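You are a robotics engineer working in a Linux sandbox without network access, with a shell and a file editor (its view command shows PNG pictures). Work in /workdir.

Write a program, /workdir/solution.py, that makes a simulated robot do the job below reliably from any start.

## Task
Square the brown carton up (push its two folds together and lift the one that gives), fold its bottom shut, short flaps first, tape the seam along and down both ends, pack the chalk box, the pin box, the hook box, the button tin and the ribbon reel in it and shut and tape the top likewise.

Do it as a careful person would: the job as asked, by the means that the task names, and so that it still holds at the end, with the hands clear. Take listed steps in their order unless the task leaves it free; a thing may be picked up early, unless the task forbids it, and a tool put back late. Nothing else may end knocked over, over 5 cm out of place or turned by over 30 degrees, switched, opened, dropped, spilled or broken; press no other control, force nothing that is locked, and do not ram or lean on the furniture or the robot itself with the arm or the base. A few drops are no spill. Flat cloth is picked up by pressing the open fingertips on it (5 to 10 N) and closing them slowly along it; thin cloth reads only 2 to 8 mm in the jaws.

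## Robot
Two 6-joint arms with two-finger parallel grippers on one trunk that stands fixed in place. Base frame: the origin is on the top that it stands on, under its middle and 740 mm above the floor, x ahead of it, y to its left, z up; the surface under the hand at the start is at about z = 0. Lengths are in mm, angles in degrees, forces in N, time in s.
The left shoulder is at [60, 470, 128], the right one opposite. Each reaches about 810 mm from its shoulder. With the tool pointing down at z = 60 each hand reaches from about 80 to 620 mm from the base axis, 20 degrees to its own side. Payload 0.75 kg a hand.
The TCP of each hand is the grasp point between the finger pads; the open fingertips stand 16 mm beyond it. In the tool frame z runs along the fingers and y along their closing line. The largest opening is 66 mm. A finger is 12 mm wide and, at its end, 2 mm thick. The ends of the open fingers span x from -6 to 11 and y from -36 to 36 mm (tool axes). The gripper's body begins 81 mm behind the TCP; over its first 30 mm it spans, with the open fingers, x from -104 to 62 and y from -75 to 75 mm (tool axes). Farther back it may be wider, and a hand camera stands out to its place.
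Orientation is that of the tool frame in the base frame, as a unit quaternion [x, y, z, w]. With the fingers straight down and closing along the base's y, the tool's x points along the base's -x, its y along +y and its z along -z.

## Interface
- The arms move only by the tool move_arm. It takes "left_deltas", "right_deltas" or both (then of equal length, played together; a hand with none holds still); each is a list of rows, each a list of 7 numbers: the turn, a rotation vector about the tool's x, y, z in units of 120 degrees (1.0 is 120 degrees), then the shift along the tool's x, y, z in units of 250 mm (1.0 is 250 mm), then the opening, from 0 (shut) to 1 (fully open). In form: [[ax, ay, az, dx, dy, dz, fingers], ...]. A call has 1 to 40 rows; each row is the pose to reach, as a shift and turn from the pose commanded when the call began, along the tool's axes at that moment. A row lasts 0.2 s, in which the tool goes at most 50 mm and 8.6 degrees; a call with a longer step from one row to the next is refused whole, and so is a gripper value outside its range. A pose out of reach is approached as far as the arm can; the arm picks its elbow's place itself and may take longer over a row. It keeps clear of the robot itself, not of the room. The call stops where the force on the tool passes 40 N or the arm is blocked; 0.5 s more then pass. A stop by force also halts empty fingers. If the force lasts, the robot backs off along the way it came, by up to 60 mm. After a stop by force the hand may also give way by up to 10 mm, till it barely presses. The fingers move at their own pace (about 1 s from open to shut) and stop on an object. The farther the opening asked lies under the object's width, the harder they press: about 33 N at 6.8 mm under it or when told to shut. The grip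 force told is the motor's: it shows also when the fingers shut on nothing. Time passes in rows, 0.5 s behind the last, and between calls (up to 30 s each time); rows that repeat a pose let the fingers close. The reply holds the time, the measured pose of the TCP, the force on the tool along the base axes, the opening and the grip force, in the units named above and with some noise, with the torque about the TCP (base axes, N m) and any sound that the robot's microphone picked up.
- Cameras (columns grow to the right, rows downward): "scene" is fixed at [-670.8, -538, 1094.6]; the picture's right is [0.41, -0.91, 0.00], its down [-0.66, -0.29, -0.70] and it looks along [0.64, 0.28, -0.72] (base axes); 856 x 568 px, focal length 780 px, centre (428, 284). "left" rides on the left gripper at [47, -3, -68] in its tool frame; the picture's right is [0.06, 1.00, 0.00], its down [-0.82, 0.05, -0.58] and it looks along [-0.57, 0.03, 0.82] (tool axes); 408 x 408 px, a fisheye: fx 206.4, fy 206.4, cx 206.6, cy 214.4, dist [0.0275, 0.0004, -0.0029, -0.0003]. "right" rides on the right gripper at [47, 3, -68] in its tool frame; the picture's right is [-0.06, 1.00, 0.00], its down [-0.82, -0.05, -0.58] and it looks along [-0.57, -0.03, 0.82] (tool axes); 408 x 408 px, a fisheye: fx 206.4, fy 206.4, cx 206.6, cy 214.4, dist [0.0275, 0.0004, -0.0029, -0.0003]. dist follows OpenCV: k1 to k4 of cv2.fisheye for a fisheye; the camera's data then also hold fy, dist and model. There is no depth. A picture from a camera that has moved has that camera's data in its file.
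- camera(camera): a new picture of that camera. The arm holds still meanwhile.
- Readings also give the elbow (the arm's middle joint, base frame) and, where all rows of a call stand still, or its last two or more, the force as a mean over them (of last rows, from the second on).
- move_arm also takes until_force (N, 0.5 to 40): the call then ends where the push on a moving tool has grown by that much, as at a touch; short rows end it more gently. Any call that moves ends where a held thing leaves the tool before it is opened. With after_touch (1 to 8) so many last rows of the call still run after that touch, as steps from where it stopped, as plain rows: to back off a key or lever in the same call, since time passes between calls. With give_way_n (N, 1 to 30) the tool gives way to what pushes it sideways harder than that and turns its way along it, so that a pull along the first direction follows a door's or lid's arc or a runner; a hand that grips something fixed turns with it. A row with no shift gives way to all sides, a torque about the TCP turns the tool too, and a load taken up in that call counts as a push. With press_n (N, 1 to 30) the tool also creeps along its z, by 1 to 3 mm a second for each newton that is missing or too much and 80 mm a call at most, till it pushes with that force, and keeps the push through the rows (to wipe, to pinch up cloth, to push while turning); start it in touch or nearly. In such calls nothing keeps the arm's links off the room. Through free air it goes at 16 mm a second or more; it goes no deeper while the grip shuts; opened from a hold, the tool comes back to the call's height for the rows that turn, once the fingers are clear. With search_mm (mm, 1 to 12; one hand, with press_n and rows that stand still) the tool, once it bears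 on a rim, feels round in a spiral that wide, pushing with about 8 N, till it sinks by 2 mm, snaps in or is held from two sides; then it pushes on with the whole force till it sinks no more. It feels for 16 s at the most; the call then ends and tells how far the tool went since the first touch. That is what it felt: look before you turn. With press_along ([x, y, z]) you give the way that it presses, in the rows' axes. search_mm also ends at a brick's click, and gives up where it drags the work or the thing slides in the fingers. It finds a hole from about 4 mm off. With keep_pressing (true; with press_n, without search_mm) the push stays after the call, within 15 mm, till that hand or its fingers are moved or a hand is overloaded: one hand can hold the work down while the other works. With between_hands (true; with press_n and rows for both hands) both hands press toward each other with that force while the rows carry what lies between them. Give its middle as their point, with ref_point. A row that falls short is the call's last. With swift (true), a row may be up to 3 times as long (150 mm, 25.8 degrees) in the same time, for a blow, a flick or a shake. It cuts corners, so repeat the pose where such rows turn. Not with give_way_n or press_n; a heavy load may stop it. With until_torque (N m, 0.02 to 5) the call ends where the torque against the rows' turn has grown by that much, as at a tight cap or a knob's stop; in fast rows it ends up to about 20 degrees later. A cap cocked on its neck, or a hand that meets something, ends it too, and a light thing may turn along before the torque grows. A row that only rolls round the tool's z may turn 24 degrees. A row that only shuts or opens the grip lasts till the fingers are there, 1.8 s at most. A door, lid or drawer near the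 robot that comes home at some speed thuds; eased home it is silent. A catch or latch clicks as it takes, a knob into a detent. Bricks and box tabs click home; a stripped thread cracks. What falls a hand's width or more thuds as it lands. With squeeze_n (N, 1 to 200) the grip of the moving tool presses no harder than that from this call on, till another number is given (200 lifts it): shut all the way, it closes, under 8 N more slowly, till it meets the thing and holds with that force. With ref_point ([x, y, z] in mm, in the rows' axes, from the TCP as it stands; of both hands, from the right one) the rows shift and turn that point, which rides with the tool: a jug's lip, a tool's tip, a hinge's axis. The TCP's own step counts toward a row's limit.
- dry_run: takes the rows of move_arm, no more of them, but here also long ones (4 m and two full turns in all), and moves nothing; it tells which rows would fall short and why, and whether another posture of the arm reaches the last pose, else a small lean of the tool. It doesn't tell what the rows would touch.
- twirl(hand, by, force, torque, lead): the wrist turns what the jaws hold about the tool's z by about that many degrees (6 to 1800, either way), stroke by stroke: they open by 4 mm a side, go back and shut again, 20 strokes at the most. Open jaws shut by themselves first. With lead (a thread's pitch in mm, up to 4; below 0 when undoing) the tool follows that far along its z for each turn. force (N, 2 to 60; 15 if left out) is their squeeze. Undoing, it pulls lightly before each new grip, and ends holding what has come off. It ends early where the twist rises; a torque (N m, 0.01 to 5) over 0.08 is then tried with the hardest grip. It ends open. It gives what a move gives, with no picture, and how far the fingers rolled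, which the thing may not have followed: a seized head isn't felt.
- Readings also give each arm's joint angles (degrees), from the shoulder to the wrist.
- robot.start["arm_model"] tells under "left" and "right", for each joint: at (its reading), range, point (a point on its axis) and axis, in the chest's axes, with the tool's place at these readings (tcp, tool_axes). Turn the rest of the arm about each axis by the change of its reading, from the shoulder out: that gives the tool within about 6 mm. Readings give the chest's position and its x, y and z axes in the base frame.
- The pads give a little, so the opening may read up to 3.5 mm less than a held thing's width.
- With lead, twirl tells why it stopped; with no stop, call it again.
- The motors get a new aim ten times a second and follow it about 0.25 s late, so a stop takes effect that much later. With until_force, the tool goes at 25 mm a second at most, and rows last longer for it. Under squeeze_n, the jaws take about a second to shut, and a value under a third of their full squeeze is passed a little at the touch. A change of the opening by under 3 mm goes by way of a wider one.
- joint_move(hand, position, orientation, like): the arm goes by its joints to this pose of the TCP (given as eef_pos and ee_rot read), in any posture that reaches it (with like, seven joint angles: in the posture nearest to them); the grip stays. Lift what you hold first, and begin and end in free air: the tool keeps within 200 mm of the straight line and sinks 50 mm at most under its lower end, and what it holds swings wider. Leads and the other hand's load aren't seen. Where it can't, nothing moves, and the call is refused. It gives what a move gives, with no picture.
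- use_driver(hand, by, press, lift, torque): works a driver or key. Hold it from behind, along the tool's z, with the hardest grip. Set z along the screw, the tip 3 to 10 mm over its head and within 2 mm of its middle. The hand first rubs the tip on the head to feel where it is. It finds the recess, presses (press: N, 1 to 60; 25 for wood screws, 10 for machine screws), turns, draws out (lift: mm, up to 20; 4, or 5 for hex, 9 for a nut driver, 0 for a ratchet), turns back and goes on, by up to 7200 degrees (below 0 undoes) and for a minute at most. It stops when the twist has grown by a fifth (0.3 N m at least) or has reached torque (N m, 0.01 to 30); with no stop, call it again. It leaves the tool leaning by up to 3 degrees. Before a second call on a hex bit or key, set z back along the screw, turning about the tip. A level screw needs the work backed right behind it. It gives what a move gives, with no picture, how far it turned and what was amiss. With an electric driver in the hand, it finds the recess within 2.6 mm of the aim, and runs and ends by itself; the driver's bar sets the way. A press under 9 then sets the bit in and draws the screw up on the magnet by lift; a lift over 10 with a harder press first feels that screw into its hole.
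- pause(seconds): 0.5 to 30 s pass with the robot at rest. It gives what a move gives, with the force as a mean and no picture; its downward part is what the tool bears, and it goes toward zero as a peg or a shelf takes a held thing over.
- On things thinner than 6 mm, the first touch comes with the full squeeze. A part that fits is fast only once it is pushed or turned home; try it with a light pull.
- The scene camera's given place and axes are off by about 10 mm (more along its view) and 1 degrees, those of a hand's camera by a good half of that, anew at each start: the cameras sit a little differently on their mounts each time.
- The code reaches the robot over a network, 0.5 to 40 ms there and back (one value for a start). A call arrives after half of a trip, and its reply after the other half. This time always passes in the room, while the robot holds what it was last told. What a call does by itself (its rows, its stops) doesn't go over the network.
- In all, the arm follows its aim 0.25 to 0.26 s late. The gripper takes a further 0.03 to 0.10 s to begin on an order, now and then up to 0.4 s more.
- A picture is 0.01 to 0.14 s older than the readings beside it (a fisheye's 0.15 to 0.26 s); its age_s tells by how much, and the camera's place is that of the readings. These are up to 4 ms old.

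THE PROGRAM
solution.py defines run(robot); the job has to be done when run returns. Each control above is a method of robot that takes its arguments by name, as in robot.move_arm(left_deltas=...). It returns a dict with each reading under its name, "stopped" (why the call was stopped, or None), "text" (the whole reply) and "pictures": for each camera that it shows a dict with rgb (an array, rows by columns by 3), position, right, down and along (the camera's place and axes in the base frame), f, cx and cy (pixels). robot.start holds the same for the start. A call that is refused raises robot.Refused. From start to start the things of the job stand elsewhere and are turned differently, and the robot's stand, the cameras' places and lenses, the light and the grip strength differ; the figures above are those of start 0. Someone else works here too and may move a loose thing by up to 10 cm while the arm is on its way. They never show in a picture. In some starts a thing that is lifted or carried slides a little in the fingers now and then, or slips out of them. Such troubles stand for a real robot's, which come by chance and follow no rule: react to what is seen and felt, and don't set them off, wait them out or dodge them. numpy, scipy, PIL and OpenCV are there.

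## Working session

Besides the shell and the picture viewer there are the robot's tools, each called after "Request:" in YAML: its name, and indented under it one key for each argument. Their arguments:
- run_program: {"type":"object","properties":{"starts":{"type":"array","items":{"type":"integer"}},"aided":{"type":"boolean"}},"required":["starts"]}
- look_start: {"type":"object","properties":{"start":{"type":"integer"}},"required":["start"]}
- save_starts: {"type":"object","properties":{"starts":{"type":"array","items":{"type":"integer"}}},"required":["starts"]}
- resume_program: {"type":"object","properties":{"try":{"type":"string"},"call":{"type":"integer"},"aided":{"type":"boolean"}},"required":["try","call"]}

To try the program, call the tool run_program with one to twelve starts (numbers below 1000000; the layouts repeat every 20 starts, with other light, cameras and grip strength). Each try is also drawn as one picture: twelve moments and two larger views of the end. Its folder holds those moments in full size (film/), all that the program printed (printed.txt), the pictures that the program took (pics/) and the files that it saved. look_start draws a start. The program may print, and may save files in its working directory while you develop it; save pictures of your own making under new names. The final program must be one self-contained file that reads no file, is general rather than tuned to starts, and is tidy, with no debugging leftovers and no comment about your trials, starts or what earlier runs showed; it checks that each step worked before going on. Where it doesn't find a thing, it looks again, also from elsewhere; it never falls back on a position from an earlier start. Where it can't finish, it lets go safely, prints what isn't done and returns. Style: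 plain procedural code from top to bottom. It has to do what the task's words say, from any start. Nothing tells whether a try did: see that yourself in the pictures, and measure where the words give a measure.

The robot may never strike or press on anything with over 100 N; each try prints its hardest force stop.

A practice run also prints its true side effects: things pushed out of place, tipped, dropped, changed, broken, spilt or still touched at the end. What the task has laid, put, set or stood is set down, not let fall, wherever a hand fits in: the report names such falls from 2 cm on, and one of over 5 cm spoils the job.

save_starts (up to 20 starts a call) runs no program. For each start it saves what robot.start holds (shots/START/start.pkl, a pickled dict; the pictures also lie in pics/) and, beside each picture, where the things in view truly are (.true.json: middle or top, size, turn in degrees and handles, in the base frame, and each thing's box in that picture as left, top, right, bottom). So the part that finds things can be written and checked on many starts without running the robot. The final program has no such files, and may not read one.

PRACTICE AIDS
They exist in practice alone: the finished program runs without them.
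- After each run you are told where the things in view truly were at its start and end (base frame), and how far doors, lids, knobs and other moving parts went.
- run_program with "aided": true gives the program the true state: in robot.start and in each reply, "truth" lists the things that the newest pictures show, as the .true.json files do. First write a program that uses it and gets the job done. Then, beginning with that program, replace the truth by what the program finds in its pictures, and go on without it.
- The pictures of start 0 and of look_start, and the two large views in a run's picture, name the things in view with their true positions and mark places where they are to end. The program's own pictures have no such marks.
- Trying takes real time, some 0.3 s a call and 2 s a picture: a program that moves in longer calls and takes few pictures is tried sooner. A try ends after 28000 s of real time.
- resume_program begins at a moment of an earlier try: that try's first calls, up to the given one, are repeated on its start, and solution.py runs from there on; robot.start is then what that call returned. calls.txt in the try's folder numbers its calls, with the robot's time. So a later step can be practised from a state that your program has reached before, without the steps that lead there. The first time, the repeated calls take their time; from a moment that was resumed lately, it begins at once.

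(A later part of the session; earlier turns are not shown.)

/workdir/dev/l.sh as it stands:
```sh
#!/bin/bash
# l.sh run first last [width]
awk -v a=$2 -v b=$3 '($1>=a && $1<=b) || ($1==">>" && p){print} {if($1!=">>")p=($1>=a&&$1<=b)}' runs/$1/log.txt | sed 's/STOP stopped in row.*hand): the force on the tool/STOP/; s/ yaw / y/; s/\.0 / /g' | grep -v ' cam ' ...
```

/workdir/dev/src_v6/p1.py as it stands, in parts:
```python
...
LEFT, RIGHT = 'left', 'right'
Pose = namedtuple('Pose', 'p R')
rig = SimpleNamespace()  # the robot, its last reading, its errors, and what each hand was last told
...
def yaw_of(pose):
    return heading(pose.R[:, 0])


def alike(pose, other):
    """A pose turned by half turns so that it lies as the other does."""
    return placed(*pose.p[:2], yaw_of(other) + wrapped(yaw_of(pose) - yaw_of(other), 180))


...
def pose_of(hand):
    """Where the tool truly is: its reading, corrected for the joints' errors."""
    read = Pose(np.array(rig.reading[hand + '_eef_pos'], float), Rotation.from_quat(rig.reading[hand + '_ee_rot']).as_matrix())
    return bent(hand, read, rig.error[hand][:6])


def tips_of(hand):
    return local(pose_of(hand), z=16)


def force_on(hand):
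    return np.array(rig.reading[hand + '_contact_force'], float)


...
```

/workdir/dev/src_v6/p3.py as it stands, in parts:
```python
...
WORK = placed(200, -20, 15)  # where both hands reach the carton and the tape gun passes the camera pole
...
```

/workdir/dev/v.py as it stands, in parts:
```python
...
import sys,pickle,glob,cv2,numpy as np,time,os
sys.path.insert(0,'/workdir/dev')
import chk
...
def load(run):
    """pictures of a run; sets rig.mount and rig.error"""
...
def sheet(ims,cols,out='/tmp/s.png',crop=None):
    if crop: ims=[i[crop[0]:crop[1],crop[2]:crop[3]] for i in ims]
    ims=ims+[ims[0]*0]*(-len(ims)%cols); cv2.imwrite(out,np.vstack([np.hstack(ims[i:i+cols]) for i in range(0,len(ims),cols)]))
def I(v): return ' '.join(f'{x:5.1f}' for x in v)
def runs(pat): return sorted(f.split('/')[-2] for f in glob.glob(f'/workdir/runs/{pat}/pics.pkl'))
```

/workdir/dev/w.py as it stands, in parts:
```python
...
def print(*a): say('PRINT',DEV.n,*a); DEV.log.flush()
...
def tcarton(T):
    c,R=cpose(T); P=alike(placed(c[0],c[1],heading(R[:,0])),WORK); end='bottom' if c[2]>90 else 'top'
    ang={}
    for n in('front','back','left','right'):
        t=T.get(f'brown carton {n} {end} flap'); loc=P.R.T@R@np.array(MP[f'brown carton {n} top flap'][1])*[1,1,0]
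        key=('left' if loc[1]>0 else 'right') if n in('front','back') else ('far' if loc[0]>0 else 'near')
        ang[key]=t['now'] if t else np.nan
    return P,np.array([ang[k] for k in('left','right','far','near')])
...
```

```bash
cd /workdir && dev/l.sh 067_start110 268 307 130; grep -h 'see carton' runs/067_start*/log.txt | awk '{print $6}' | tr ',' ' ' | awk '{sx+=$1;sy+=$2;xx+=$1*$1;yy+=$2*$2;ww+=$3*$3;n++} END{print n,sx/n,sy/n,sqrt(xx/n),sqrt(yy/n),sqrt(ww/n)}'
```

```text
268 tape_seam t479 r 328,13,305 e 127,272,-190 F -4,-4,-7 w22 | in 198,-22,161 y-166 bB=89 fB=90 lB=91 rB=91  
>>   269 grip m0.68 val 3,2 roller 137,33,121 err 2,2,0 roller err 1,1,1
270 tape_seam t481 r 326,19,308 e -2,2,-19 F -4,-3,-6 w22 | in 198,-22,161 y-166 bB=89 fB=90 lB=91 rB=91  
271 tape_seam t482 r 328,14,310 e 2,-5,-19 F -1,-3,-7 w22 | in 198,-22,161 y-166 bB=89 fB=90 lB=91 rB=91  
272 tape_seam t484 r 325,15,303 e 9,-3,-28 F 9,6,-2 w22 | c 200,-21,121 y15 v 0,0,-100 bB=89 fB=90 lB=91 lW=92 rB=91  heard: rip
273 tape_seam t485 r 317,18,311 e 17,-1,-25 F 6,2,-5 w22 | in 198,-22,161 y-166 bB=89 fB=90 lB=91 rB=91  
274 tape_seam t486 r 305,19,327 e 12,-1,-22 F 8,6,-3 w22 | in 198,-22,161 y-166 bB=89 fB=90 lB=91 rB=91  heard: rip
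275 tape_seam t488 r 278,14,338 e -4,-6,-22 F 8,6,-2 w22 | in 198,-22,161 y-166 bB=89 fB=90 lB=91 rB=91  heard: rip
276 tape_seam t490 r 251,12,347 e -7,-1,-23 F 4,5,0 w22 | in 198,-22,161 y-166 bB=89 fB=90 lB=91 rB=91  
277 tape_seam t491 r 249,9,353 e 9,1,-22 F 3,1,-4 w22 | in 198,-22,161 y-166 bB=89 fB=90 lB=91 rB=91  
278 tape_seam t492 r 246,7,364 e 8,2,-21 F -1,-4,-5 w22 | in 198,-22,161 y-166 bB=89 fB=90 lB=91 rB=91  
279 tape_seam t494 r 259,7,366 e 12,1,-16 F -2,-3,5 w22 | in 198,-22,161 y-166 bB=90 fB=90 lB=91 rB=92  
280 tape_seam t495 r 268,6,366 e 7,-1,-3 F 1,0,13 w22 | in 198,-22,161 y-166 bB=90 fB=91 lB=92 rB=96  
281 tape_seam t497 r 252,-5,364 e -18,-11,11 F 3,3,20 w22 | in 198,-22,161 y-166 bB=90 fB=91 lB=94 rB=96  heard: rip
282 tape_seam t499 r 218,-17,360 e -30,-12,14 F 3,3,17 w23 | in 198,-22,161 y-166 bB=90 fB=91 lB=94 rB=96  heard: rip
283 tape_seam t504 l 173,46,200 e 46,83,31 F 1,1,1 w30 | c 201,-25,121 y15 v 0,0,-100 bB=90 fB=91 lB=94 lW=92 rB=96  
284 tape_seam t504 l 173,45,197 e 0,-1,-3 F 0,0,2 w30 | c 201,-25,121 y15 v 0,0,-100 bB=90 fB=91 lB=94 lW=92 rB=96  
285 tape_seam t506 l 175,38,186 e 3,-6,-13 F 0,3,20 w30 | c 202,-31,121 y15 v 0,0,-100 bB=90 fB=91 fT=-8 lB=94 lW=92 rB=97  
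>>   286 grip m0.48 val 0,-1 roller 144,7,118 err 3,4,-1 roller err 2,3,-1
287 tape_seam t511 r 142,-36,346 e -72,-20,2 F 3,2,12 w24 | in 201,-32,160 y-166 bB=90 fB=91 fT=-8 lB=93 rB=97  heard: rip, rip
288 tape_seam t515 r 51,-55,319 e -84,-18,-19 F 0,3,5 w25 | in 201,-32,160 y-166 bB=90 fB=91 fT=-8 lB=93 rB=97  heard: rip, rip, r
289 tape_seam t518 r -9,-74,295 e -57,-14,-28 F 1,1,2 w25 | in 201,-32,160 y-166 bB=90 fB=91 fT=-8 lB=93 rB=97  heard: rip
290 tape_seam t520 r -36,-80,282 e -28,-6,-19 F 1,1,0 w24 | in 201,-32,160 y-166 bB=90 fB=91 fT=-8 lB=93 rB=97  
291 tape_seam t522 r -51,-85,280 e -15,-5,-11 F 3,-2,-1 w24 | in 201,-32,160 y-166 bB=90 fB=91 fT=-8 lB=93 rB=97  heard: rip
292 tape_seam t523 r -68,-88,280 e -14,-4,-15 F 2,-1,-5 w22 | in 201,-32,160 y-166 bB=90 fB=91 fT=-8 lB=93 rB=97  
293 tape_seam t524 r -68,-85,262 e 2,1,-35 F -1,0,-2 w22 | in 201,-32,160 y-166 bB=90 fB=90 fT=-8 lB=92 rB=97  
>>   294 grip m0.60 val -1,3 roller 146,36,109 err 0,1,-2 roller err 0,-1,-2
295 tape_seam t527 r -56,-70,268 e 10,14,-7 F -3,2,-4 w22 | in 201,-32,160 y-166 bB=90 bT=10 fB=90 fT=-8 lB=92 rB=96  
296 tape_seam t529 r -50,-71,276 e 2,1,-14 F -6,2,-5 w22 | in 201,-32,160 y-166 bB=90 bT=10 fB=90 fT=-8 lB=92 rB=96  
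297 tape_seam t530 r -43,-72,283 e -5,0,-14 F -6,0,-3 w22 | in 201,-32,160 y-166 bB=90 bT=10 fB=90 fT=-8 lB=92 rB=96  
298 tape_seam t531 r -36,-73,288 e -10,-1,-15 F -8,2,-4 w22 | in 201,-32,160 y-166 bB=90 bT=10 fB=90 fT=-9 lB=92 rB=96  
299 tape_seam t532 r -33,-77,279 e -18,-4,-29 F -9,1,-2 w22 | in 201,-32,160 y-166 bB=90 bT=10 fB=90 fT=-9 lB=92 rB=96  
300 tape_seam t533 r -32,-78,273 e -18,-2,-26 F -8,-1,-2 w22 | in 201,-32,160 y-166 bB=90 bT=10 fB=90 fT=-9 lB=92 rB=96  
301 tape_seam t535 r -31,-79,268 e -17,-2,-23 F -7,-2,-2 w22 | in 201,-32,160 y-166 bB=90 bT=10 fB=90 fT=-9 lB=92 rB=96  heard: sn
302 tape_seam t536 r -30,-80,263 e -16,-3,-20 F -6,-2,-2 w23 | in 201,-32,160 y-166 bB=90 bT=10 fB=90 fT=-9 lB=92 rB=96  
303 tape_seam t537 r -29,-81,255 e -16,-3,-20 F -7,-2,-2 w23 | in 201,-32,160 y-165 bB=90 bT=10 fB=90 fT=-9 lB=92 rB=96  
304 tape_seam t538 r -20,-78,254 e -6,0,-13 F -5,0,-6 w23 | in 201,-32,160 y-165 bB=90 bT=10 fB=90 fT=-9 lB=92 rB=95  
305 tape_seam t540 r -13,-73,262 e -8,3,-17 F -6,-2,-6 w23 | in 201,-32,160 y-165 bB=90 bT=10 fB=90 fT=-9 lB=92 rB=95  heard: snap
306 tape_seam t541 r -44,-99,264 e -48,-28,-24 F 0,0,-7 w23 | in 201,-32,160 y-165 bB=90 bT=10 fB=90 fT=-9 lB=92 rB=95  
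307 tape_seam t544 r -32,-164,358 e 14,-65,69 F 0,1,-5 w23 | in 201,-32,160 y-165 bB=90 bT=10 fB=90 fT=-9 lB=92 rB=95  
253 3.03953 1.32806 5.36531 4.09376 1.74229
```

```bash
cd /workdir && export OMP_NUM_THREADS=1 && python3 - <<'E'
import sys; sys.path.insert(0,'/workdir/dev')
from v import *
ims=[]
for run in ('067_start110','067_start101'):
    for e in load(run):
        if 'tape_seam' in e['label'] and e['cam']=='right' and e['n']<400:
            im=e['pic']['rgb'][:,:,::-1].copy(); cv2.putText(im,f"{run[9:]} {e['n']}",(4,16),0,0.5,(0,255,255),1); ims.append(im)
sheet(ims,3)
E
```

```text
(no output)
```

View /tmp/s.png

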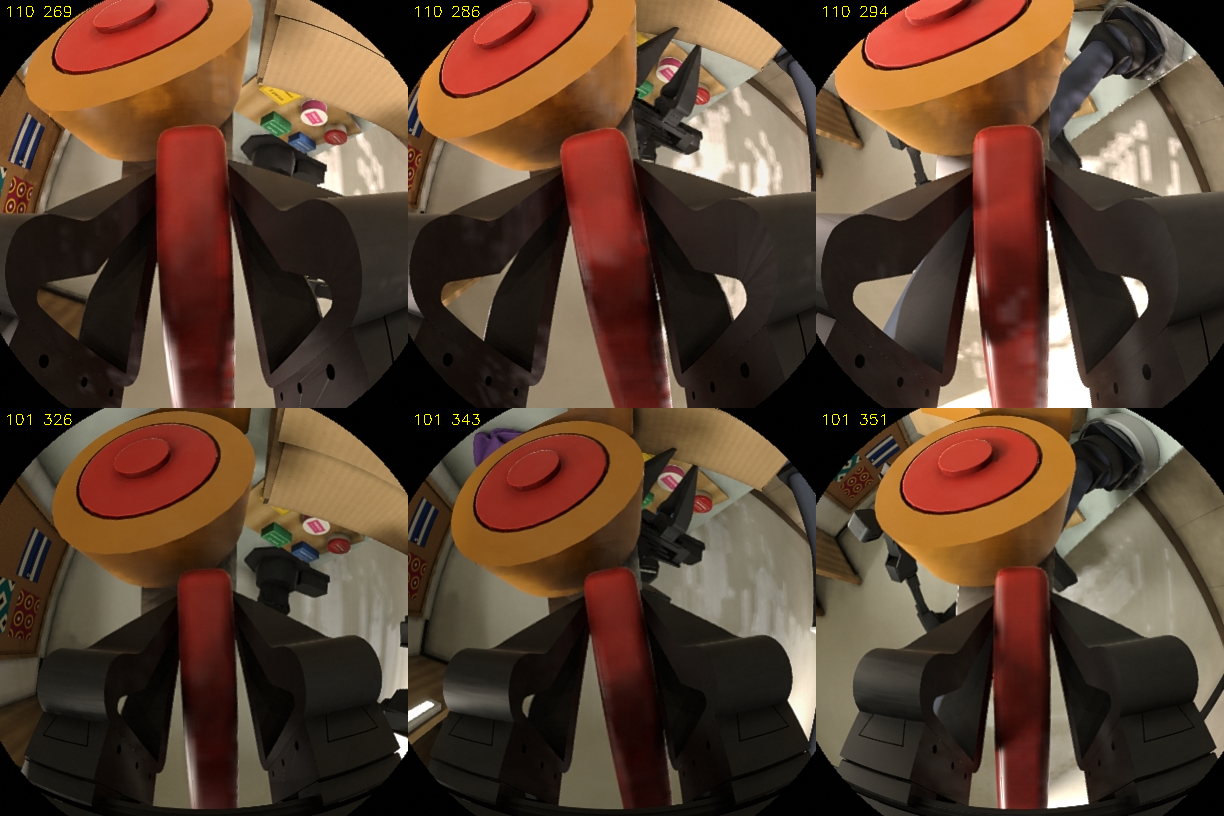

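```bash
cd /workdir && export OMP_NUM_THREADS=1 && cat > /tmp/a.py <<'E'
import sys,re; sys.path.insert(0,'/workdir/dev')
from v import *
for run in runs(sys.argv[1]):
    E=load(run); C=pickle.load(open(f'/workdir/runs/{run}/calls.pkl','rb')); F=pickle.load(open(f'/workdir/runs/{run}/fits.pkl','rb'))
    G=[e for e in E if 'tape_seam' in e['label'] and e['cam']=='right']
    for k in range(0,len(G)-2,3):
        g=G[k:k+3]; f=[f for f in F if f['name']=='carton' and 'fit' in f and E[f['n0']]['n']<g[0]['n']][-1]; box=alike(Pose(*f['fit'][0]),WORK)
        s=f'{run[9:]}@{g[0]["n"]} '
        for n in (g[0]['n']-30,g[0]['n']-1,g[1]['n']-4,g[1]['n']-3,g[1]['n']-1,g[2]['n']-1,g[2]['n']+8):
            c=[c for c in C if c['n']<=n][-1]; T={t['name']:t for t in c['read'].get('truth',[])}
            try:
                P,_=tcarton(T); d=box.R.T@(P.p-box.p); s+=f'| {d[0]:3.0f} {d[1]:3.0f} {yaw_of(P)-yaw_of(box):4.1f} '
            except Exception: s+='|      -       '
        c1,c2=[[c for c in C if c['n']<=n][-1] for n in (g[1]['n']-2,g[1]['n']-1)]
        rig.reading=c1['read']; p1=tips_of(LEFT); rig.reading=c2['read']; p2=tips_of(LEFT)
        print(s,'tips',I(box.R.T@(p2-p1)),'F',I(box.R.T@force_on(LEFT)))
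E
python3 /tmp/a.py '067_*'
```

```text
101@326 | -12  -2  1.2 | -12  -4  1.4 | -12  -5  1.3 | -12  -6  1.5 | -12  -8  1.3 | -12  -9  1.2 |  -9  -8  2.0  tips   1.7  -6.8 -13.0 F   0.6  -0.6  18.7
101@736 | -11   1 -0.7 | -11  -0 -0.9 | -11  -0 -0.9 | -11  -1 -0.8 | -11  -5  0.7 | -11  -5  0.8 | -10  -6  1.0  tips  -1.7  -5.0 -14.4 F   1.2  15.3  25.2
103@291 |  -3  -2 -0.4 |  -3  -5 -0.4 |  -3  -5 -0.4 |  -3 -11 -0.5 |  -3 -16 -0.4 |  -3 -17 -0.6 |  -3 -17 -0.3  tips  -0.3  -6.9 -10.4 F  -0.1   1.2  20.5
104@290 |  -1  -2 -0.3 |  -1  -5 -0.3 |  -1  -5 -0.3 |  -1  -6 -0.3 |  -1 -10 -0.5 |  -1 -12 -0.3 |  -0 -12 -0.2  tips   0.6  -6.7 -14.9 F   0.2   2.4  19.6
104@680 |   1  -0 -0.9 |   1  -2 -0.3 |   1  -2 -0.3 |   1  -3 -0.1 |   1  -7  1.5 |   0  -7  1.6 |   1  -7  1.6  tips  -0.5  -8.3 -14.9 F  -0.9   1.8  20.4
105@319 |  -2  -5  1.1 |  -1  -7  1.2 |  -2  -7  1.1 |  -2  -7  1.1 |  -2 -10  1.1 |  -2 -11  1.0 |  -1 -11  1.2  tips   1.8  -8.9 -12.1 F   1.0   2.9  19.3
106@353 |   3  -4 -1.0 |   3  -6 -1.2 |   3  -6 -1.1 |   3  -7 -1.0 |   3 -12 -1.0 |   2 -13 -1.0 |   3 -13 -0.9  tips   0.1  -6.8 -13.0 F   0.2   1.6  19.4
107@243 |  -1   0  0.9 |  -1   0  0.8 |  -1   0  1.1 |  -1  -5  0.6 |  -1 -12  1.0 |  -1 -12  0.7 |  -1 -12  0.6  tips   2.1  -8.9 -11.6 F   0.8   1.1  21.3
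107@591 |   0   2  0.2 |  -0  -0  0.1 |  -0  -1  0.2 |  -1  -1  0.3 |  -1  -1  0.4 |  -1  -1  0.4 |  -1  -1  0.3  tips  -1.0 -11.4  -9.8 F   0.1   1.2  20.7
108@289 |  -5  -1 -0.9 |  -5  -1 -0.9 |  -5  -2 -0.8 |  -5  -5 -1.0 |  -5  -5 -1.0 |  -5  -5 -1.0 |  -5  -4 -0.9  tips  -0.2  -6.9 -10.7 F  -0.1   0.0  19.2
108@695 |  -5   0 -1.6 |  -5  -1 -1.5 |  -5  -1 -1.4 |  -5  -1 -1.4 |  -5  -1 -1.4 |  -5  -2 -1.4 |  -5  -1 -1.3  tips   0.9 -10.0 -12.4 F  -0.4   1.2  21.3
110@269 |  -4   1  0.3 |  -4  -2  0.3 |  -4  -2  0.3 |  -4  -6  0.2 |  -4 -12  0.3 |  -4 -13  0.2 |  -3 -13  0.3  tips   0.3  -7.3 -10.8 F   1.0   2.8  19.9
110@627 |  -3  -0 -0.8 |  -3  -2 -0.9 |  -3  -2 -0.8 |  -4  -3 -0.4 |  -4  -3 -0.4 |  -4  -3 -0.6 |  -3  -3 -0.5  tips  -0.6  -9.0 -11.8 F  -0.3   0.5  20.4
115@263 |  -2   6  0.9 |  -2   2  1.1 |  -2   2  0.9 |  -2   3  0.8 |  -2   3  0.8 |  -2   3  0.7 |  -2   3  0.9  tips  -0.3  -5.2 -10.8 F   0.0  -0.9  20.0
115@648 |  -0   1 -0.3 |  -0  -0 -0.6 |  -0  -0 -0.4 |  -1  -3  0.8 |  -1  -7  2.0 |  -1  -8  2.1 |  -0  -9  2.4  tips  -2.4  -4.4 -11.0 F   1.0  17.3  28.2
117@295 |  -3  -4 -0.1 |  -3  -6  0.0 |  -3  -6 -0.0 |  -3  -9 -0.2 |  -3 -11 -0.0 |  -4 -12  0.1 |  -2 -13  0.3  tips   1.3  -7.4 -12.6 F   0.3   3.3  20.2
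117@667 |  -1  -3 -1.0 |  -1  -3 -0.9 |  -1  -4 -0.9 |  -1  -4 -0.9 |  -2  -8  0.7 |  -2  -9  0.8 |  -2 -10  1.0  tips  -3.2  -5.6 -11.7 F   1.7  18.2  26.2
119@286 |  -3   1  0.8 |  -3  -1  0.5 |  -3  -2  0.5 |  -4  -4  0.8 |  -4 -11  0.6 |  -4 -12  0.7 |  -3 -12  0.6  tips  -0.7  -6.6 -11.3 F   0.4   1.9  19.2
```

```bash
cd /workdir && dev/l.sh 067_start103 324 400 200 | cut -c1-220 | head -70; export OMP_NUM_THREADS=1; python3 - <<'E'
import pickle
C=pickle.load(open('runs/067_start103/calls.pkl','rb'))
for c in C:
    if 326<=c['n']<=345:
        for t in c['read']['truth']:
            if 'gun' in t['name']: print(c['n'],t['centre'],t['handles'],t['yaw'],t['tilt'],t['foot_top_z'])
E
```

```text
324 tape_seam t571 r -28,-79,261 e -14,-2,-22 F -8,-3,-2 w24 | c 206,-34,121 y15 v 0,0,-100 bB=90 fB=91 fT=-10 lB=96 lW=91 rB=99  
325 tape_seam t572 r -19,-76,261 e -5,0,-14 F -6,-1,-7 w24 | c 206,-34,121 y15 v 0,0,-100 bB=90 fB=91 fT=-10 lB=96 lW=91 rB=98  heard: snap
326 tape_seam t574 r -50,-103,270 e -44,-29,-17 F 2,-1,-5 w22 | c 206,-34,121 y15 v 0,0,-100 bB=90 fB=91 fT=-10 lB=95 lW=91 rB=98  
327 tape_seam t576 r -37,-167,357 e 18,-65,70 F 0,0,-6 w22 | c 206,-34,121 y15 v 0,0,-100 bB=90 fB=91 fT=-10 lB=95 lW=91 rB=98  
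328 tape_seam t578 l 253,87,255 e 80,42,93 F -1,2,-1 w30 | c 204,-25,122 y15 v 0,0,-100 bB=90 fB=91 lB=95 lW=91 rB=98  
329 tape_seam t582 r 204,-250,470 e 241,-79,93 F 2,0,2 w0 | c 204,-25,122 y15 v 0,0,-100 bB=90 fB=91 lB=95 lW=91 rB=98 STOP stopped in row 19 (right hand): the held thing left the tool heard: thud
>> !329 tape_seam stopped in row 19 (right hand): the held thing left the tool; the commanded pose is now the measured one heard: thud
>> PRINT 329 Setback: stopped in row 19 (right hand): the held thing left the tool; the commanded pose is now the measured one.
330 withdraw t584 l 252,87,256 e 0,0,0 F 0,-1,-1 w44 | r 205,-249,470 e 1,1,-1 F 1,0,2 w14 | c 204,-25,122 y15 v 0,0,-100 bB=90 fB=91 lB=95 lW=91 rB=98  
331 withdraw t584 l 252,87,268 e 0,0,12 F 1,0,-1 w44 | c 204,-25,122 y15 v 0,0,-100 bB=90 fB=91 lB=95 lW=91 rB=98  
332 withdraw t586 l 255,185,274 e 2,98,-2 F 2,-1,1 w44 | c 204,-25,122 y15 v 0,0,-100 bB=90 fB=91 lB=95 lW=91 rB=98  
333 withdraw t587 r 206,-249,486 e 1,1,15 F -1,0,-2 w14 | c 204,-25,122 y15 v 0,0,-100 bB=90 fB=91 lB=95 lW=91 rB=98  
334 withdraw t587 r 206,-249,486 e 1,1,-4 F -1,0,-3 w14 | c 204,-25,122 y15 v 0,0,-100 bB=90 fB=91 lB=95 lW=91 rB=98  
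335 see_carton t590 l 201,126,402 e -51,-60,126 F -1,2,-2 w66 | r 200,-165,397 e -4,85,-93 F -1,-1,-1 w66 | c 204,-25,122 y15 v 0,0,-100 bB=90 fB=91 lB=95 lW=91 rB=98  
>>   337 see carton err 1,4,1 m0.67 pics 2 val 0,86,88,91,91 true 1 91 90 95 98
>>   flaps 86,88,92,92
338 fold_long_flaps t600 r 253,-224,272 e 54,-60,-129 F 2,1,1 w66 | c 204,-25,122 y15 v 0,0,-100 bB=90 fB=91 lB=95 lW=91 rB=98  
339 fold_long_flaps t602 r 250,-220,163 e -2,7,-114 F 0,-1,1 w66 | c 204,-25,122 y15 v 0,0,-100 bB=90 fB=91 lB=95 lW=91 rB=98  
340 fold_long_flaps t602 r 249,-219,160 e -1,1,-3 F 0,0,1 w66 | c 204,-25,122 y15 v 0,0,-100 bB=90 fB=91 lB=95 lW=91 rB=98  
341 fold_long_flaps t609 r 218,-86,156 e -33,134,-6 F 1,-1,5 w66 | c 204,-22,122 y15 v 0,0,-100 bB=90 fB=91 lB=95 lW=91 rB=98  
342 fold_long_flaps t610 r 218,-85,155 e 3,3,3 F 1,-2,12 w66 | c 203,-21,121 y15 v 0,0,-100 bB=90 fB=91 lB=95 lW=91 rB=97  
343 fold_long_flaps t611 r 217,-84,155 e 3,4,9 F -1,-4,14 w66 | c 203,-19,121 y15 v 0,0,-100 bB=90 bT=-3 fB=91 lB=95 lW=91 rB=97  
344 fold_long_flaps t612 l 158,148,291 e -44,23,-110 F 2,-2,1 w66 | c 203,-19,121 y15 v 0,0,-100 bB=90 bT=-4 fB=91 lB=95 lW=91 rB=97  
345 fold_long_flaps t614 l 159,143,183 e 2,-9,-109 F 0,0,2 w66 | c 202,-19,121 y15 v 0,0,-100 bB=90 bT=-4 fB=91 fT=3 lB=95 lW=91 rB=97  
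346 fold_long_flaps t615 l 159,145,177 e -1,2,-5 F 1,0,2 w66 | c 202,-19,121 y15 v 0,0,-100 bB=90 bT=-4 fB=91 fT=3 lB=94 lW=91 rB=97  
347 fold_long_flaps t621 l 196,19,189 e 37,-126,12 F -1,6,15 w66 | c 202,-19,121 y15 v 0,0,-100 bB=91 bT=-3 fB=91 fT=3 lB=94 lW=91 rB=96  
348 fold_long_flaps t626 l 196,19,189 e 2,-1,11 F -1,4,14 w66 | r 218,-84,155 e 3,4,12 F -2,-5,17 w66 | c 203,-19,121 y15 v 0,0,-100 bB=91 bT=-3 fB=91 lB=94 lW=91 rB=96  
349 fold_long_flaps t629 l 180,70,250 e -14,51,72 F 0,-3,0 w66 | c 203,-19,121 y15 v 0,0,-100 bB=91 bT=-4 fB=91 lB=94 lW=91 rB=96  
>> 338-350 fold_long_flaps t629 c 203,-19,121 y15 v 0,0,-100 bB=91 bT=-4 fB=91 lB=94 lW=91 rB=96
351 see_carton t631 l 206,126,395 e 27,53,135 F -1,1,-3 w66 | c 203,-19,121 y15 v 0,0,-100 bB=91 bT=-4 fB=91 lB=94 lW=91 rB=96  
>>   352 see carton err 3,3,0 m0.77 pics 1 val -1,50,81,92,92 true 1 91 91 94 96
>>   flaps 50,81,92,92
353 hold_long_flaps t635 l 115,16,272 e -91,-108,-129 F 0,3,-2 w50 | c 203,-19,121 y15 v 0,0,-100 bB=91 bT=-4 fB=91 lB=94 lW=91 rB=95  
354 hold_long_flaps t636 l 118,2,250 e 3,-13,-28 F -1,-1,2 w50 | c 203,-19,121 y15 v 0,0,-100 bB=91 bT=-4 fB=91 lB=94 lW=91 rB=95  
355 hold_long_flaps t637 l 119,2,249 e 1,0,-1 F -1,-1,1 w50 | c 203,-19,121 y15 v 0,0,-100 bB=91 bT=-4 fB=91 lB=94 lW=91 rB=95  
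356 hold_long_flaps t640 l 125,-34,189 e 6,-35,-62 F -5,7,27 w51 | c 203,-19,121 y15 v 0,0,-100 bB=91 bT=-3 fB=91 lB=94 lW=91 rB=95  
357 hold_long_flaps t642 r 251,-212,243 e 36,-124,100 F 0,1,-1 w66 | in 203,-23,161 y-165 bB=90 fB=91 lB=94 rB=95  
>> 353-358 hold_long_flaps t642 in 203,-23,161 y-165 bB=90 fB=91 lB=94 rB=95
359 see_carton t646 r 206,-161,397 e -43,52,143 F 0,-1,-3 w66 | in 203,-24,161 y-165 bB=90 fB=91 lB=94 rB=95  
>>   360 see carton err 2,5,1 m0.77 pics 1 val -1,83,86,92,92 true 0 91 90 94 95
>>   flaps 83,86,92,92
361 see_gun t653 r 154,-681,263 e -50,-520,-137 F 2,-2,1 w66 | in 203,-24,161 y-165 bB=90 fB=91 lB=94 rB=95  
363 see_gun t661 r 110,-696,260 e -40,-16,-10 F -1,1,0 w66 | c 204,-23,121 y15 v 0,0,-100 bB=90 fB=91 lB=94 lW=91 rB=95  
365 see_gun t668 r 188,-664,259 e 81,35,-7 F 1,-1,1 w66 | c 204,-23,121 y15 v 0,0,-100 bB=90 fB=91 lB=94 lW=91 rB=95  
367 see_gun t675 r 85,-707,251 e -99,-42,-17 F 1,2,-1 w66 | c 204,-23,121 y15 v 0,0,-100 bB=90 fB=91 lB=94 lW=91 rB=95  
369 see_gun t683 r 136,-687,262 e 54,22,2 F 0,-2,2 w66 | c 204,-23,121 y15 v 0,0,-100 bB=90 fB=91 lB=94 lW=91 rB=95  
>> PRINT 370 Setback: the tape gun is not to be seen.
371 withdraw t690 r 136,-687,261 e 0,0,0 F 0,0,1 w66 | c 204,-23,121 y15 v 0,0,-100 bB=90 fB=91 lB=94 lW=91 rB=95  
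372 withdraw t691 r 136,-685,278 e 0,2,17 F 0,0,-1 w66 | c 204,-23,121 y15 v 0,0,-100 bB=90 fB=91 lB=94 lW=91 rB=95  
373 withdraw t692 r 136,-685,279 e 0,2,-3 F -1,1,-3 w66 | c 204,-23,121 y15 v 0,0,-100 bB=90 fB=91 lB=94 lW=91 rB=95  
374 see_gun t693 r 150,-679,270 e 14,8,-12 F 1,-2,3 w66 | c 204,-23,121 y15 v 0,0,-100 bB=90 fB=91 lB=94 lW=91 rB=95  
376 see_gun t702 r 107,-696,264 e -43,-16,-6 F 0,2,-1 w66 | c 204,-23,121 y15 v 0,0,-100 bB=90 fB=91 lB=94 lW=91 rB=95  
378 see_gun t709 r 183,-665,267 e 76,33,1 F 1,-2,0 w66 | c 204,-23,121 y15 v 0,0,-100 bB=90 fB=91 lB=94 lW=91 rB=95  
380 see_gun t716 r 82,-707,259 e -103,-42,-8 F 0,2,-2 w66 | c 204,-23,121 y15 v 0,0,-100 bB=90 fB=91 lB=94 lW=91 rB=95  
382 see_gun t722 r 132,-687,270 e 51,22,11 F 0,-2,2 w66 | c 204,-23,121 y15 v 0,0,-100 bB=90 fB=91 lB=94 lW=91 rB=95  
>> PRINT 383 Setback: the tape gun is not to be seen.
384 withdraw t729 r 132,-687,270 e 0,0,0 F 0,-1,1 w66 | c 204,-23,121 y15 v 0,0,-100 bB=90 fB=91 lB=94 lW=91 rB=95  
385 withdraw t730 r 131,-685,287 e -1,2,17 F 0,2,-2 w66 | c 204,-23,121 y15 v 0,0,-100 bB=90 fB=91 lB=94 lW=91 rB=95  
386 withdraw t731 r 131,-684,288 e -1,3,-3 F 0,2,-1 w66 | c 204,-23,121 y15 v 0,0,-100 bB=90 fB=91 lB=94 lW=91 rB=95  
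387 see_gun t732 r 150,-680,269 e 18,7,-21 F 0,-2,2 w66 | c 204,-23,121 y15 v 0,0,-100 bB=90 fB=91 lB=94 lW=91 rB=95  
389 see_gun t740 r 106,-695,265 e -44,-15,-5 F 1,1,-2 w66 | c 204,-23,121 y15 v 0,0,-100 bB=90 fB=91 lB=94 lW=91 rB=95  
391 see_gun t748 r 186,-665,266 e 79,34,0 F 1,-2,1 w66 | c 204,-23,121 y15 v 0,0,-100 bB=90 fB=91 lB=94 lW=91 rB=95  
393 see_gun t755 r 81,-706,258 e -104,-41,-10 F 0,1,-1 w66 | c 204,-23,121 y15 v 0,0,-100 bB=90 fB=91 lB=94 lW=91 rB=95  
395 see_gun t760 r 132,-688,269 e 51,22,9 F 0,-3,0 w66 | c 204,-23,121 y15 v 0,0,-100 bB=90 fB=91 lB=94 lW=91 rB=95  
>> PRINT 396 Setback: the tape gun is not to be seen.
397 withdraw t766 l 124,-38,190 e -3,-1,0 F -2,0,20 w63 | r 132,-687,269 e 0,0,0 F 1,0,1 w66 | c 203,-18,121 y15 v 0,0,-100 bB=90 bT=-4 fB=91 fT=4 lB=94 lW=91 rB=95  
398 withdraw t767 l 130,-35,203 e 2,2,13 F 0,4,-1 w63 | c 205,-15,122 y15 v 0,0,-100 bB=90 fB=91 lB=94 lW=91 rB=95  
399 withdraw t768 l 126,63,204 e -1,101,-26 F 1,-3,0 w63 | c 205,-15,122 y15 v 0,0,-100 bB=90 fB=91 lB=94 lW=91 rB=95  
400 withdraw t769 r 131,-685,287 e -1,3,18 F -2,1,-3 w66 | c 205,-15,122 y15 v 0,0,-100 bB=90 fB=91 lB=94 lW=91 rB=95  
326 [-4.0, -99.0, 258.0] [[-84.0, -120.0, 305.0]] 15.0 90 [112.0, 405.0]
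327 [10.0, -163.0, 345.0] [[-71.0, -184.0, 391.0]] 15.0 90 [200.0, 491.0]
328 [10.0, -163.0, 346.0] [[-71.0, -185.0, 392.0]] 15.0 90 [201.0, 492.0]
335 [313.0, -203.0, 27.0] [[357.0, -119.0, 21.0]] -107.0 176 [-13.0, 68.0]
338 [313.0, -203.0, 27.0] [[357.0, -119.0, 21.0]] -107.0 176 [-13.0, 68.0]
339 [313.0, -203.0, 27.0] [[357.0, -119.0, 21.0]] -107.0 176 [-13.0, 68.0]
340 [313.0, -203.0, 27.0] [[357.0, -119.0, 21.0]] -107.0 176 [-13.0, 68.0]
```

```bash
cd /workdir && dev/l.sh 067_start105 288 297 200 | sed 's/| [ci].*lB=[0-9]*//' | cut -c1-200; dev/l.sh 067_start108 256 265 200 | sed 's/| [ci].*lB=[0-9]*//'| cut -c1-200; grep -h 'left the tool' runs/0*/log.txt | grep '>> !' | cut -c1-100; grep -l 'left the tool' runs/0*/log.txt; ls runs/067_start103 runs/067_start103/film
```

```text
288 take_gun t594 r 120,-681,62 e 0,5,-97 F 0,-1,1 w58  rB=95  
289 take_gun t595 r 121,-683,64 e 1,-2,2 F 0,-1,-2 w58  rB=95  
290 take_gun t596 r 120,-688,29 e 0,-2,-40 F -1,0,2 w58  rB=95  
291 take_gun t598 r 121,-686,28 e 1,1,-1 F 0,-1,1 w58  rB=95  
292 take_gun t600 r 121,-686,28 e 1,0,-1 F 0,0,4 w22  rB=95  
293 take_gun t602 r 121,-684,171 e 1,2,142 F 0,0,-1 w0  rB=95  
>>   294 grip m0.19 val 11,3 roller 111,30,134 err -21,31,136 roller err -40,9,114
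295 see_grip t604 r 121,-684,174 e 1,2,-5 F 0,-1,1 w0  rB=90 STOP stopped in row 1 (right hand): the held thing left the tool; 
>> !295 take_gun/see_grip stopped in row 1 (right hand): the held thing left the tool; the commanded pose is now the measured one 
>> PRINT 295 Setback: stopped in row 1 (right hand): the held thing left the tool; the commanded pose is now the measured one.
296 withdraw t606 r 121,-684,173 e 0,0,0 F 0,0,1 w14  rB=90  
297 withdraw t607 r 121,-683,224 e 0,1,51 F 1,0,-2 w14  rB=90  
256 take_gun t457 r 111,-663,73 e 0,1,-86 F 0,-1,1 w58  rB=91  
257 take_gun t458 r 111,-664,68 e 0,-1,-5 F -1,-1,1 w58  rB=91  
258 take_gun t459 r 111,-664,27 e 0,0,-42 F 0,0,2 w58  rB=91  
259 take_gun t460 r 110,-663,27 e 0,1,-1 F -1,-2,-2 w58  rB=91  
260 take_gun t462 r 110,-663,27 e 0,1,-2 F -1,-3,-1 w22  rB=91  
261 take_gun t465 r 111,-660,173 e 1,4,144 F 1,0,-2 w0  rB=91  
>>   262 grip m0.10 val -3,0 roller 138,31,98 err 65,36,146 roller err 66,40,154
263 see_grip t467 r 111,-661,176 e 0,3,-3 F 0,0,2 w0  rB=91 STOP stopped in row 1 (right hand): the held thing left the tool; 
>> !263 take_gun/see_grip stopped in row 1 (right hand): the held thing left the tool; the commanded pose is now the measured one 
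>> PRINT 263 Setback: stopped in row 1 (right hand): the held thing left the tool; the commanded pose is now the measured one.
264 withdraw t469 r 111,-661,176 e 0,0,-1 F 0,1,0 w14  rB=91  
265 withdraw t470 r 110,-660,222 e 0,1,46 F 0,0,-1 w14  rB=91  
>> !329 tape_seam stopped in row 19 (right hand): the held thing left the tool; the commanded pose i
>> !295 take_gun/see_grip stopped in row 1 (right hand): the held thing left the tool; the commanded
>> !263 take_gun/see_grip stopped in row 1 (right hand): the held thing left the tool; the commanded
runs/055_start0/log.txt
runs/066_start119/log.txt
runs/067_start103/log.txt
runs/067_start105/log.txt
runs/067_start108/log.txt
runs/067_start103:
calls.pkl
calls.txt
film
film.png
fits.pkl
log.txt
pics
pics.pkl
printed.txt
rig.pkl
solution.py

runs/067_start103/film:
00_0s.png
01_51s.png
02_92s.png
03_158s.png
04_224s.png
05_310s.png
06_389s.png
07_489s.png
08_629s.png
09_766s.png
10_826s.png
11_957s.png
```

```bash
cd /workdir && grep -H 'grip m' runs/067_start{103,105,108,104,106,117,119}/log.txt | sed 's/runs.067_start//; s/.log.txt:>> */ /; s/ err.*//' | awk '{printf "%s%s %s %s %s|", ($1!=p?"\n"$1" ":""), $2,$4,$6,$8; p=$1}'; echo; export OMP_NUM_THREADS=1; python3 - <<'E'
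import sys; sys.path.insert(0,'/workdir/dev')
from v import *
for run,a,b in(('067_start103',283,329),('067_start105',290,294),('067_start108',258,263)):
    load(run); C=pickle.load(open(f'runs/{run}/calls.pkl','rb'))
    for c in C:
        if a<=c['n']<=b and (run[-1]!='3' or c['n']%3==1 or c['n']>324):
            for t in c['read']['truth']:
                if 'gun' in t['name']:
                    rig.reading=c['read']; T=pose_of(RIGHT); print(run[9:],c['n'],'handle in tool',I((np.array(t['handles'][0])-T.p)@T.R),'centre',I((np.array(t['centre'])-T.p)@T.R),t['centre'],t['yaw'],t['tilt'],c['read']['right_width'],c['read']['right_grip_force'])
E
```

```text
103 285 m0.70 7,4 129,34,130|289 m0.68 14,5 115,33,143|291 m0.62 14,5 114,33,143|308 m0.68 8,2 128,9,135|316 m0.69 2,3 140,39,117|
105 294 m0.19 11,3 111,30,134|309 m0.76 1,2 142,36,115|313 m0.77 1,2 141,37,115|319 m0.71 1,2 141,37,116|337 m0.57 0,1 145,9,117|345 m0.72 -3,3 148,45,104|
108 262 m0.10 -3,0 138,31,98|277 m0.86 0,-1 144,34,117|281 m0.81 0,0 143,35,117|289 m0.78 0,0 143,36,117|306 m0.76 -2,-1 149,21,113|314 m0.79 -4,0 151,41,105|685 m0.82 1,1 142,35,117|689 m0.82 1,1 141,35,117|695 m0.77 1,2 141,36,118|712 m0.80 -1,1 146,29,114|720 m0.78 -3,1 148,34,107|
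104 279 m0.80 0,0 144,36,114|283 m0.78 0,0 143,35,114|290 m0.79 0,1 143,35,113|308 m0.65 -2,-1 148,13,111|316 m0.74 -3,1 148,41,106|671 m0.79 0,-1 141,36,114|675 m0.69 0,-1 140,36,114|680 m0.82 0,0 140,36,113|697 m0.71 -1,-1 144,19,112|705 m0.74 -3,-1 146,37,106|
106 341 m0.79 2,2 141,36,118|345 m0.81 6,2 131,36,130|353 m0.78 6,3 131,36,130|371 m0.80 4,2 139,19,125|379 m0.81 4,2 135,43,121|
117 284 m0.75 14,4 115,33,145|288 m0.67 14,3 113,34,146|295 m0.64 14,3 113,34,146|312 m0.73 11,3 123,13,141|320 m0.66 12,3 119,41,141|661 m0.73 13,4 117,32,144|665 m0.68 14,4 116,34,144|667 m0.64 14,4 116,34,145|684 m0.72 11,4 124,14,141|692 m0.67 8,3 127,38,133|
119 280 m0.78 2,0 141,35,121|284 m0.79 6,1 131,32,131|286 m0.73 7,1 130,33,131|304 m0.60 4,0 137,10,129|312 m0.73 2,0 138,33,122|
103 283 handle in tool -43.6  -0.3 -37.1 centre  28.6 -16.4  21.8 [144.0, -651.0, 29.0] 12.0 0 21.7 32.8
103 286 handle in tool -29.7   0.3 -43.9 centre  26.8 -15.9  31.4 [145.0, -651.0, 282.0] 13.0 14 21.7 32.6
103 292 handle in tool -23.0   0.1 -47.1 centre  33.2 -17.5  28.0 [356.0, 19.0, 268.0] 4.0 88 21.7 33.6
103 295 handle in tool -22.4   3.1 -47.1 centre  33.0 -19.4  27.2 [348.0, 16.0, 270.0] -3.0 87 21.8 33.4
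103 298 handle in tool -22.6   3.3 -46.5 centre  33.0 -19.4  27.2 [292.0, 14.0, 319.0] 9.0 87 21.8 32.4
103 301 handle in tool -22.7   0.4 -45.7 centre  34.1 -17.5  28.2 [295.0, 9.0, 330.0] 13.0 90 21.8 32.9
103 304 handle in tool -25.5   6.5 -46.2 centre  32.1 -21.0  23.9 [258.0, -12.0, 330.0] 16.0 90 22.9 33.0
103 307 handle in tool -28.2   8.0 -44.5 centre  32.4 -21.4  23.0 [257.0, -13.0, 329.0] 8.0 86 23.3 32.7
103 310 handle in tool -36.3  10.4 -39.0 centre  30.8 -25.0  19.2 [98.0, -47.0, 313.0] 7.0 77 25.4 33.1
103 313 handle in tool -35.6  -4.5 -37.9 centre  37.8 -17.3  21.6 [-9.0, -86.0, 270.0] 3.0 86 22.2 32.5
103 319 handle in tool -34.4  -7.5 -39.2 centre  37.1 -17.2  22.4 [4.0, -65.0, 272.0] 16.0 91 21.7 32.7
103 322 handle in tool -33.3  -9.7 -38.4 centre  38.4 -14.2  23.3 [15.0, -73.0, 256.0] 15.0 92 23.6 33.1
103 325 handle in tool -34.6  -9.8 -38.8 centre  38.8 -14.1  22.8 [25.0, -73.0, 244.0] 14.0 91 23.5 32.9
103 326 handle in tool -32.5  -7.0 -39.6 centre  37.9 -15.4  23.9 [-4.0, -99.0, 258.0] 15.0 90 22.5 33.5
103 327 handle in tool -31.9  -6.1 -39.1 centre  38.7 -16.0  24.4 [10.0, -163.0, 345.0] 15.0 90 22.5 32.9
103 328 handle in tool -31.3  -6.1 -39.6 centre  38.8 -16.2  24.8 [10.0, -163.0, 346.0] 15.0 90 22.4 33.4
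105 290 handle in tool -36.5  -1.8 -30.0 centre  35.6 -19.9  28.7 [170.0, -683.0, 29.0] -18.0 0 58.4 0.0
105 291 handle in tool -36.3  -0.7 -30.6 centre  35.8 -18.7  28.4 [170.0, -683.0, 29.0] -18.0 0 58.4 0.1
105 292 handle in tool -35.9   0.4 -30.4 centre  36.1 -18.2  28.2 [170.0, -683.0, 29.0] -17.0 0 21.9 32.9
105 293 handle in tool -109.9  32.9  93.1 centre -40.6   1.2 149.8 [181.0, -702.0, 29.0] -9.0 0 0.0 25.9
108 258 handle in tool -48.8  -2.3 -42.5 centre  23.3 -18.5  17.0 [139.0, -645.0, 29.0] 1.0 0 57.8 0.1
108 259 handle in tool -48.4  -1.3 -42.5 centre  24.2 -17.2  16.6 [139.0, -645.0, 29.0] 1.0 0 57.8 0.0
108 260 handle in tool -48.4  -3.2 -42.5 centre  24.9 -18.0  17.2 [140.0, -644.0, 29.0] 0.0 0 21.5 33.0
108 261 handle in tool -193.4  39.0  24.8 centre -120.8  21.1  84.0 [71.0, -681.0, 31.0] 2.0 4 0.0 0.1
108 263 handle in tool -197.5  36.2  29.5 centre -124.7  19.4  88.4 [70.0, -681.0, 29.0] 2.0 0 0.0 23.7
```

```bash
cd /workdir && cat runs/067_start103/printed.txt | head; sed -n '325,331p' runs/067_start103/calls.txt; python3 - <<'E'
import pickle
C=pickle.load(open('runs/067_start103/calls.pkl','rb'))
print([c for c in C if c['n']==329][0]['read']['text'])
E
python3 dev/jump.py 067; python3 dev/jump.py 066
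```

```text
325 572.0 s move_arm
326 573.7 s move_arm
327 575.9 s move_arm
328 577.6 s move_arm
329 582.2 s move_arm
330 583.7 s move_arm
331 584.4 s move_arm
time_s: 582.2
left_eef_pos: [253.5, 82.8, 263.2]
left_ee_rot: [0.702, 0.568, -0.347, 0.253]
left_contact_force: [0.4, 0.4, -0.1]
left_ft_torque: [-0.02, -0.06, 0.04]
left_width: 29.8
left_grip_force: 0.1
left_joint angles: [45.5, -4.5, 0.0, 102.6, 49.5, 61.4, -73.4]
left_elbow: [88.9, 442.5, 430.5]
right_eef_pos: [208.5, -253.5, 462.8]
right_ee_rot: [0.783, -0.461, -0.145, -0.391]
right_contact_force: [2.0, -0.2, 2.3]
right_ft_torque: [-0.05, 0.06, 0.1]
right_width: 0.0
right_grip_force: 25.5
right_joint angles: [29.0, -30.9, 0.0, 84.7, 36.0, 89.9, -78.0]
right_elbow: [-32.3, -519.3, 416.4]
right joints allow a turn about the tool's z of: [250.0, -90.0]
chest position: [0.0, 0.0, 127.9]
chest axes: [[1.0, 0.0, 0.0], [0.0, 1.0, 0.0], [0.0, 0.0, 1.0]]
heard: thud
stopped in row 19 (right hand): the held thing left the tool; the commanded pose is now the measured one
067_start101 667 ['red tape gun 368->369 put_back [-30. -38. -21.]', 'red tape gun 369->370 put_back [   2.    2. -118.]', 'red tape gun 371->372 put_back [  2.  -4. -59.]', 'ribbon reel 692->693 bring_to_work [  0.  -2. -15.]', 'red tape gun 778->779 put_back [-37. -51. -30.]']
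067_start103 367 ['329 tape_seam stopped in row 19 (right hand): the held thing left the tool; the commanded pose is now the measured one']
067_start104 625 ['red tape gun 332->333 put_back [-51. -46. -27.]', 'red tape gun 333->334 put_back [   2.    2. -116.]', 'red tape gun 335->336 put_back [  0.  -4. -64.]', 'red tape gun 722->723 put_back [-56. -48. -32.]', 'red tape gun 723->724 put_back [   3.    0. -118.]']
067_start105 336 ['295 take_gun/see_grip stopped in row 1 (right hand): the held thing left the tool; the commanded pose is now the measured one', 'red tape gun 360->361 put_back [-56. -60. -30.]', 'red tape gun 361->362 put_back [   1.    3. -117.]', 'red tape gun 363->364 put_back [  1.  -4. -55.]']
067_start106 526 ['red tape gun 396->397 put_back [-63. -38. -26.]', 'red tape gun 397->398 put_back [   0.    1. -120.]', 'red tape gun 399->400 put_back [  2.  -2. -58.]']
067_start107 547 ['red tape gun 290->291 put_back [-37.  -2. -17.]', 'red tape gun 291->292 put_back [   1.   -1. -118.]', 'red tape gun 293->294 put_back [ -1.  -2. -67.]', 'red tape gun 633->634 put_back [-44.  -5. -17.]', 'red tape gun 634->635 put_back [   4.    2. -118.]']
067_start108 637 ['263 take_gun/see_grip stopped in row 1 (right hand): the held thing left the tool; the commanded pose is now the measured one', 'red tape gun 330->331 put_back [-30. -25. -19.]', 'red tape gun 331->332 put_back [  -1.    0. -118.]', 'red tape gun 333->334 put_back [ -1.  -2. -60.]', 'red tape gun 737->738 put_back [-37. -28. -24.]']
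067_start110 575 ['red tape gun 311->312 put_back [-24. -16. -12.]', 'red tape gun 312->313 put_back [   0.   -1. -116.]', 'red tape gun 314->315 put_back [  0.  -2. -60.]', 'red tape gun 669->670 put_back [-34. -24. -16.]', 'red tape gun 670->671 put_back [   0.    1. -117.]']
067_start112 155 []
067_start115 594 ['red tape gun 304->305 put_back [-17.  -4.  -7.]', 'red tape gun 305->306 put_back [   1.   -2. -118.]', 'red tape gun 307->308 put_back [ -1.   0. -57.]', 'red tape gun 690->691 put_back [-25. -10.  -9.]', 'red tape gun 691->692 put_back [   0.    0. -120.]']
067_start117 615 ['red tape gun 337->338 put_back [-20. -22. -13.]', 'red tape gun 338->339 put_back [   0.    1. -116.]', 'red tape gun 340->341 put_back [ -2.  -3. -58.]', 'red tape gun 709->710 put_back [-25. -28. -17.]', 'red tape gun 710->711 put_back [   0.   -1. -118.]']
067_start119 460 ['red tape gun 329->330 put_back [-34. -27. -11.]', 'red tape gun 330->331 put_back [   0.    1. -118.]', 'red tape gun 332->333 put_back [  3.  -8. -60.]']
066_start100 296 ['red tape gun 342->343 put_back [-28. -35. -20.]', 'red tape gun 343->344 put_back [  -1.    1. -118.]', 'red tape gun 345->346 put_back [ 13.  -3. -85.]']
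066_start102 250 []
066_start105 146 []
066_start107 208 []
066_start109 248 []
066_start111 224 []
066_start113 238 []
066_start114 247 []
066_start115 128 []
066_start116 223 []
066_start118 217 []
066_start119 215 ['266 tape_seam stopped in row 1 (right hand): the held thing left the tool; the commanded pose is now the measured one']
```

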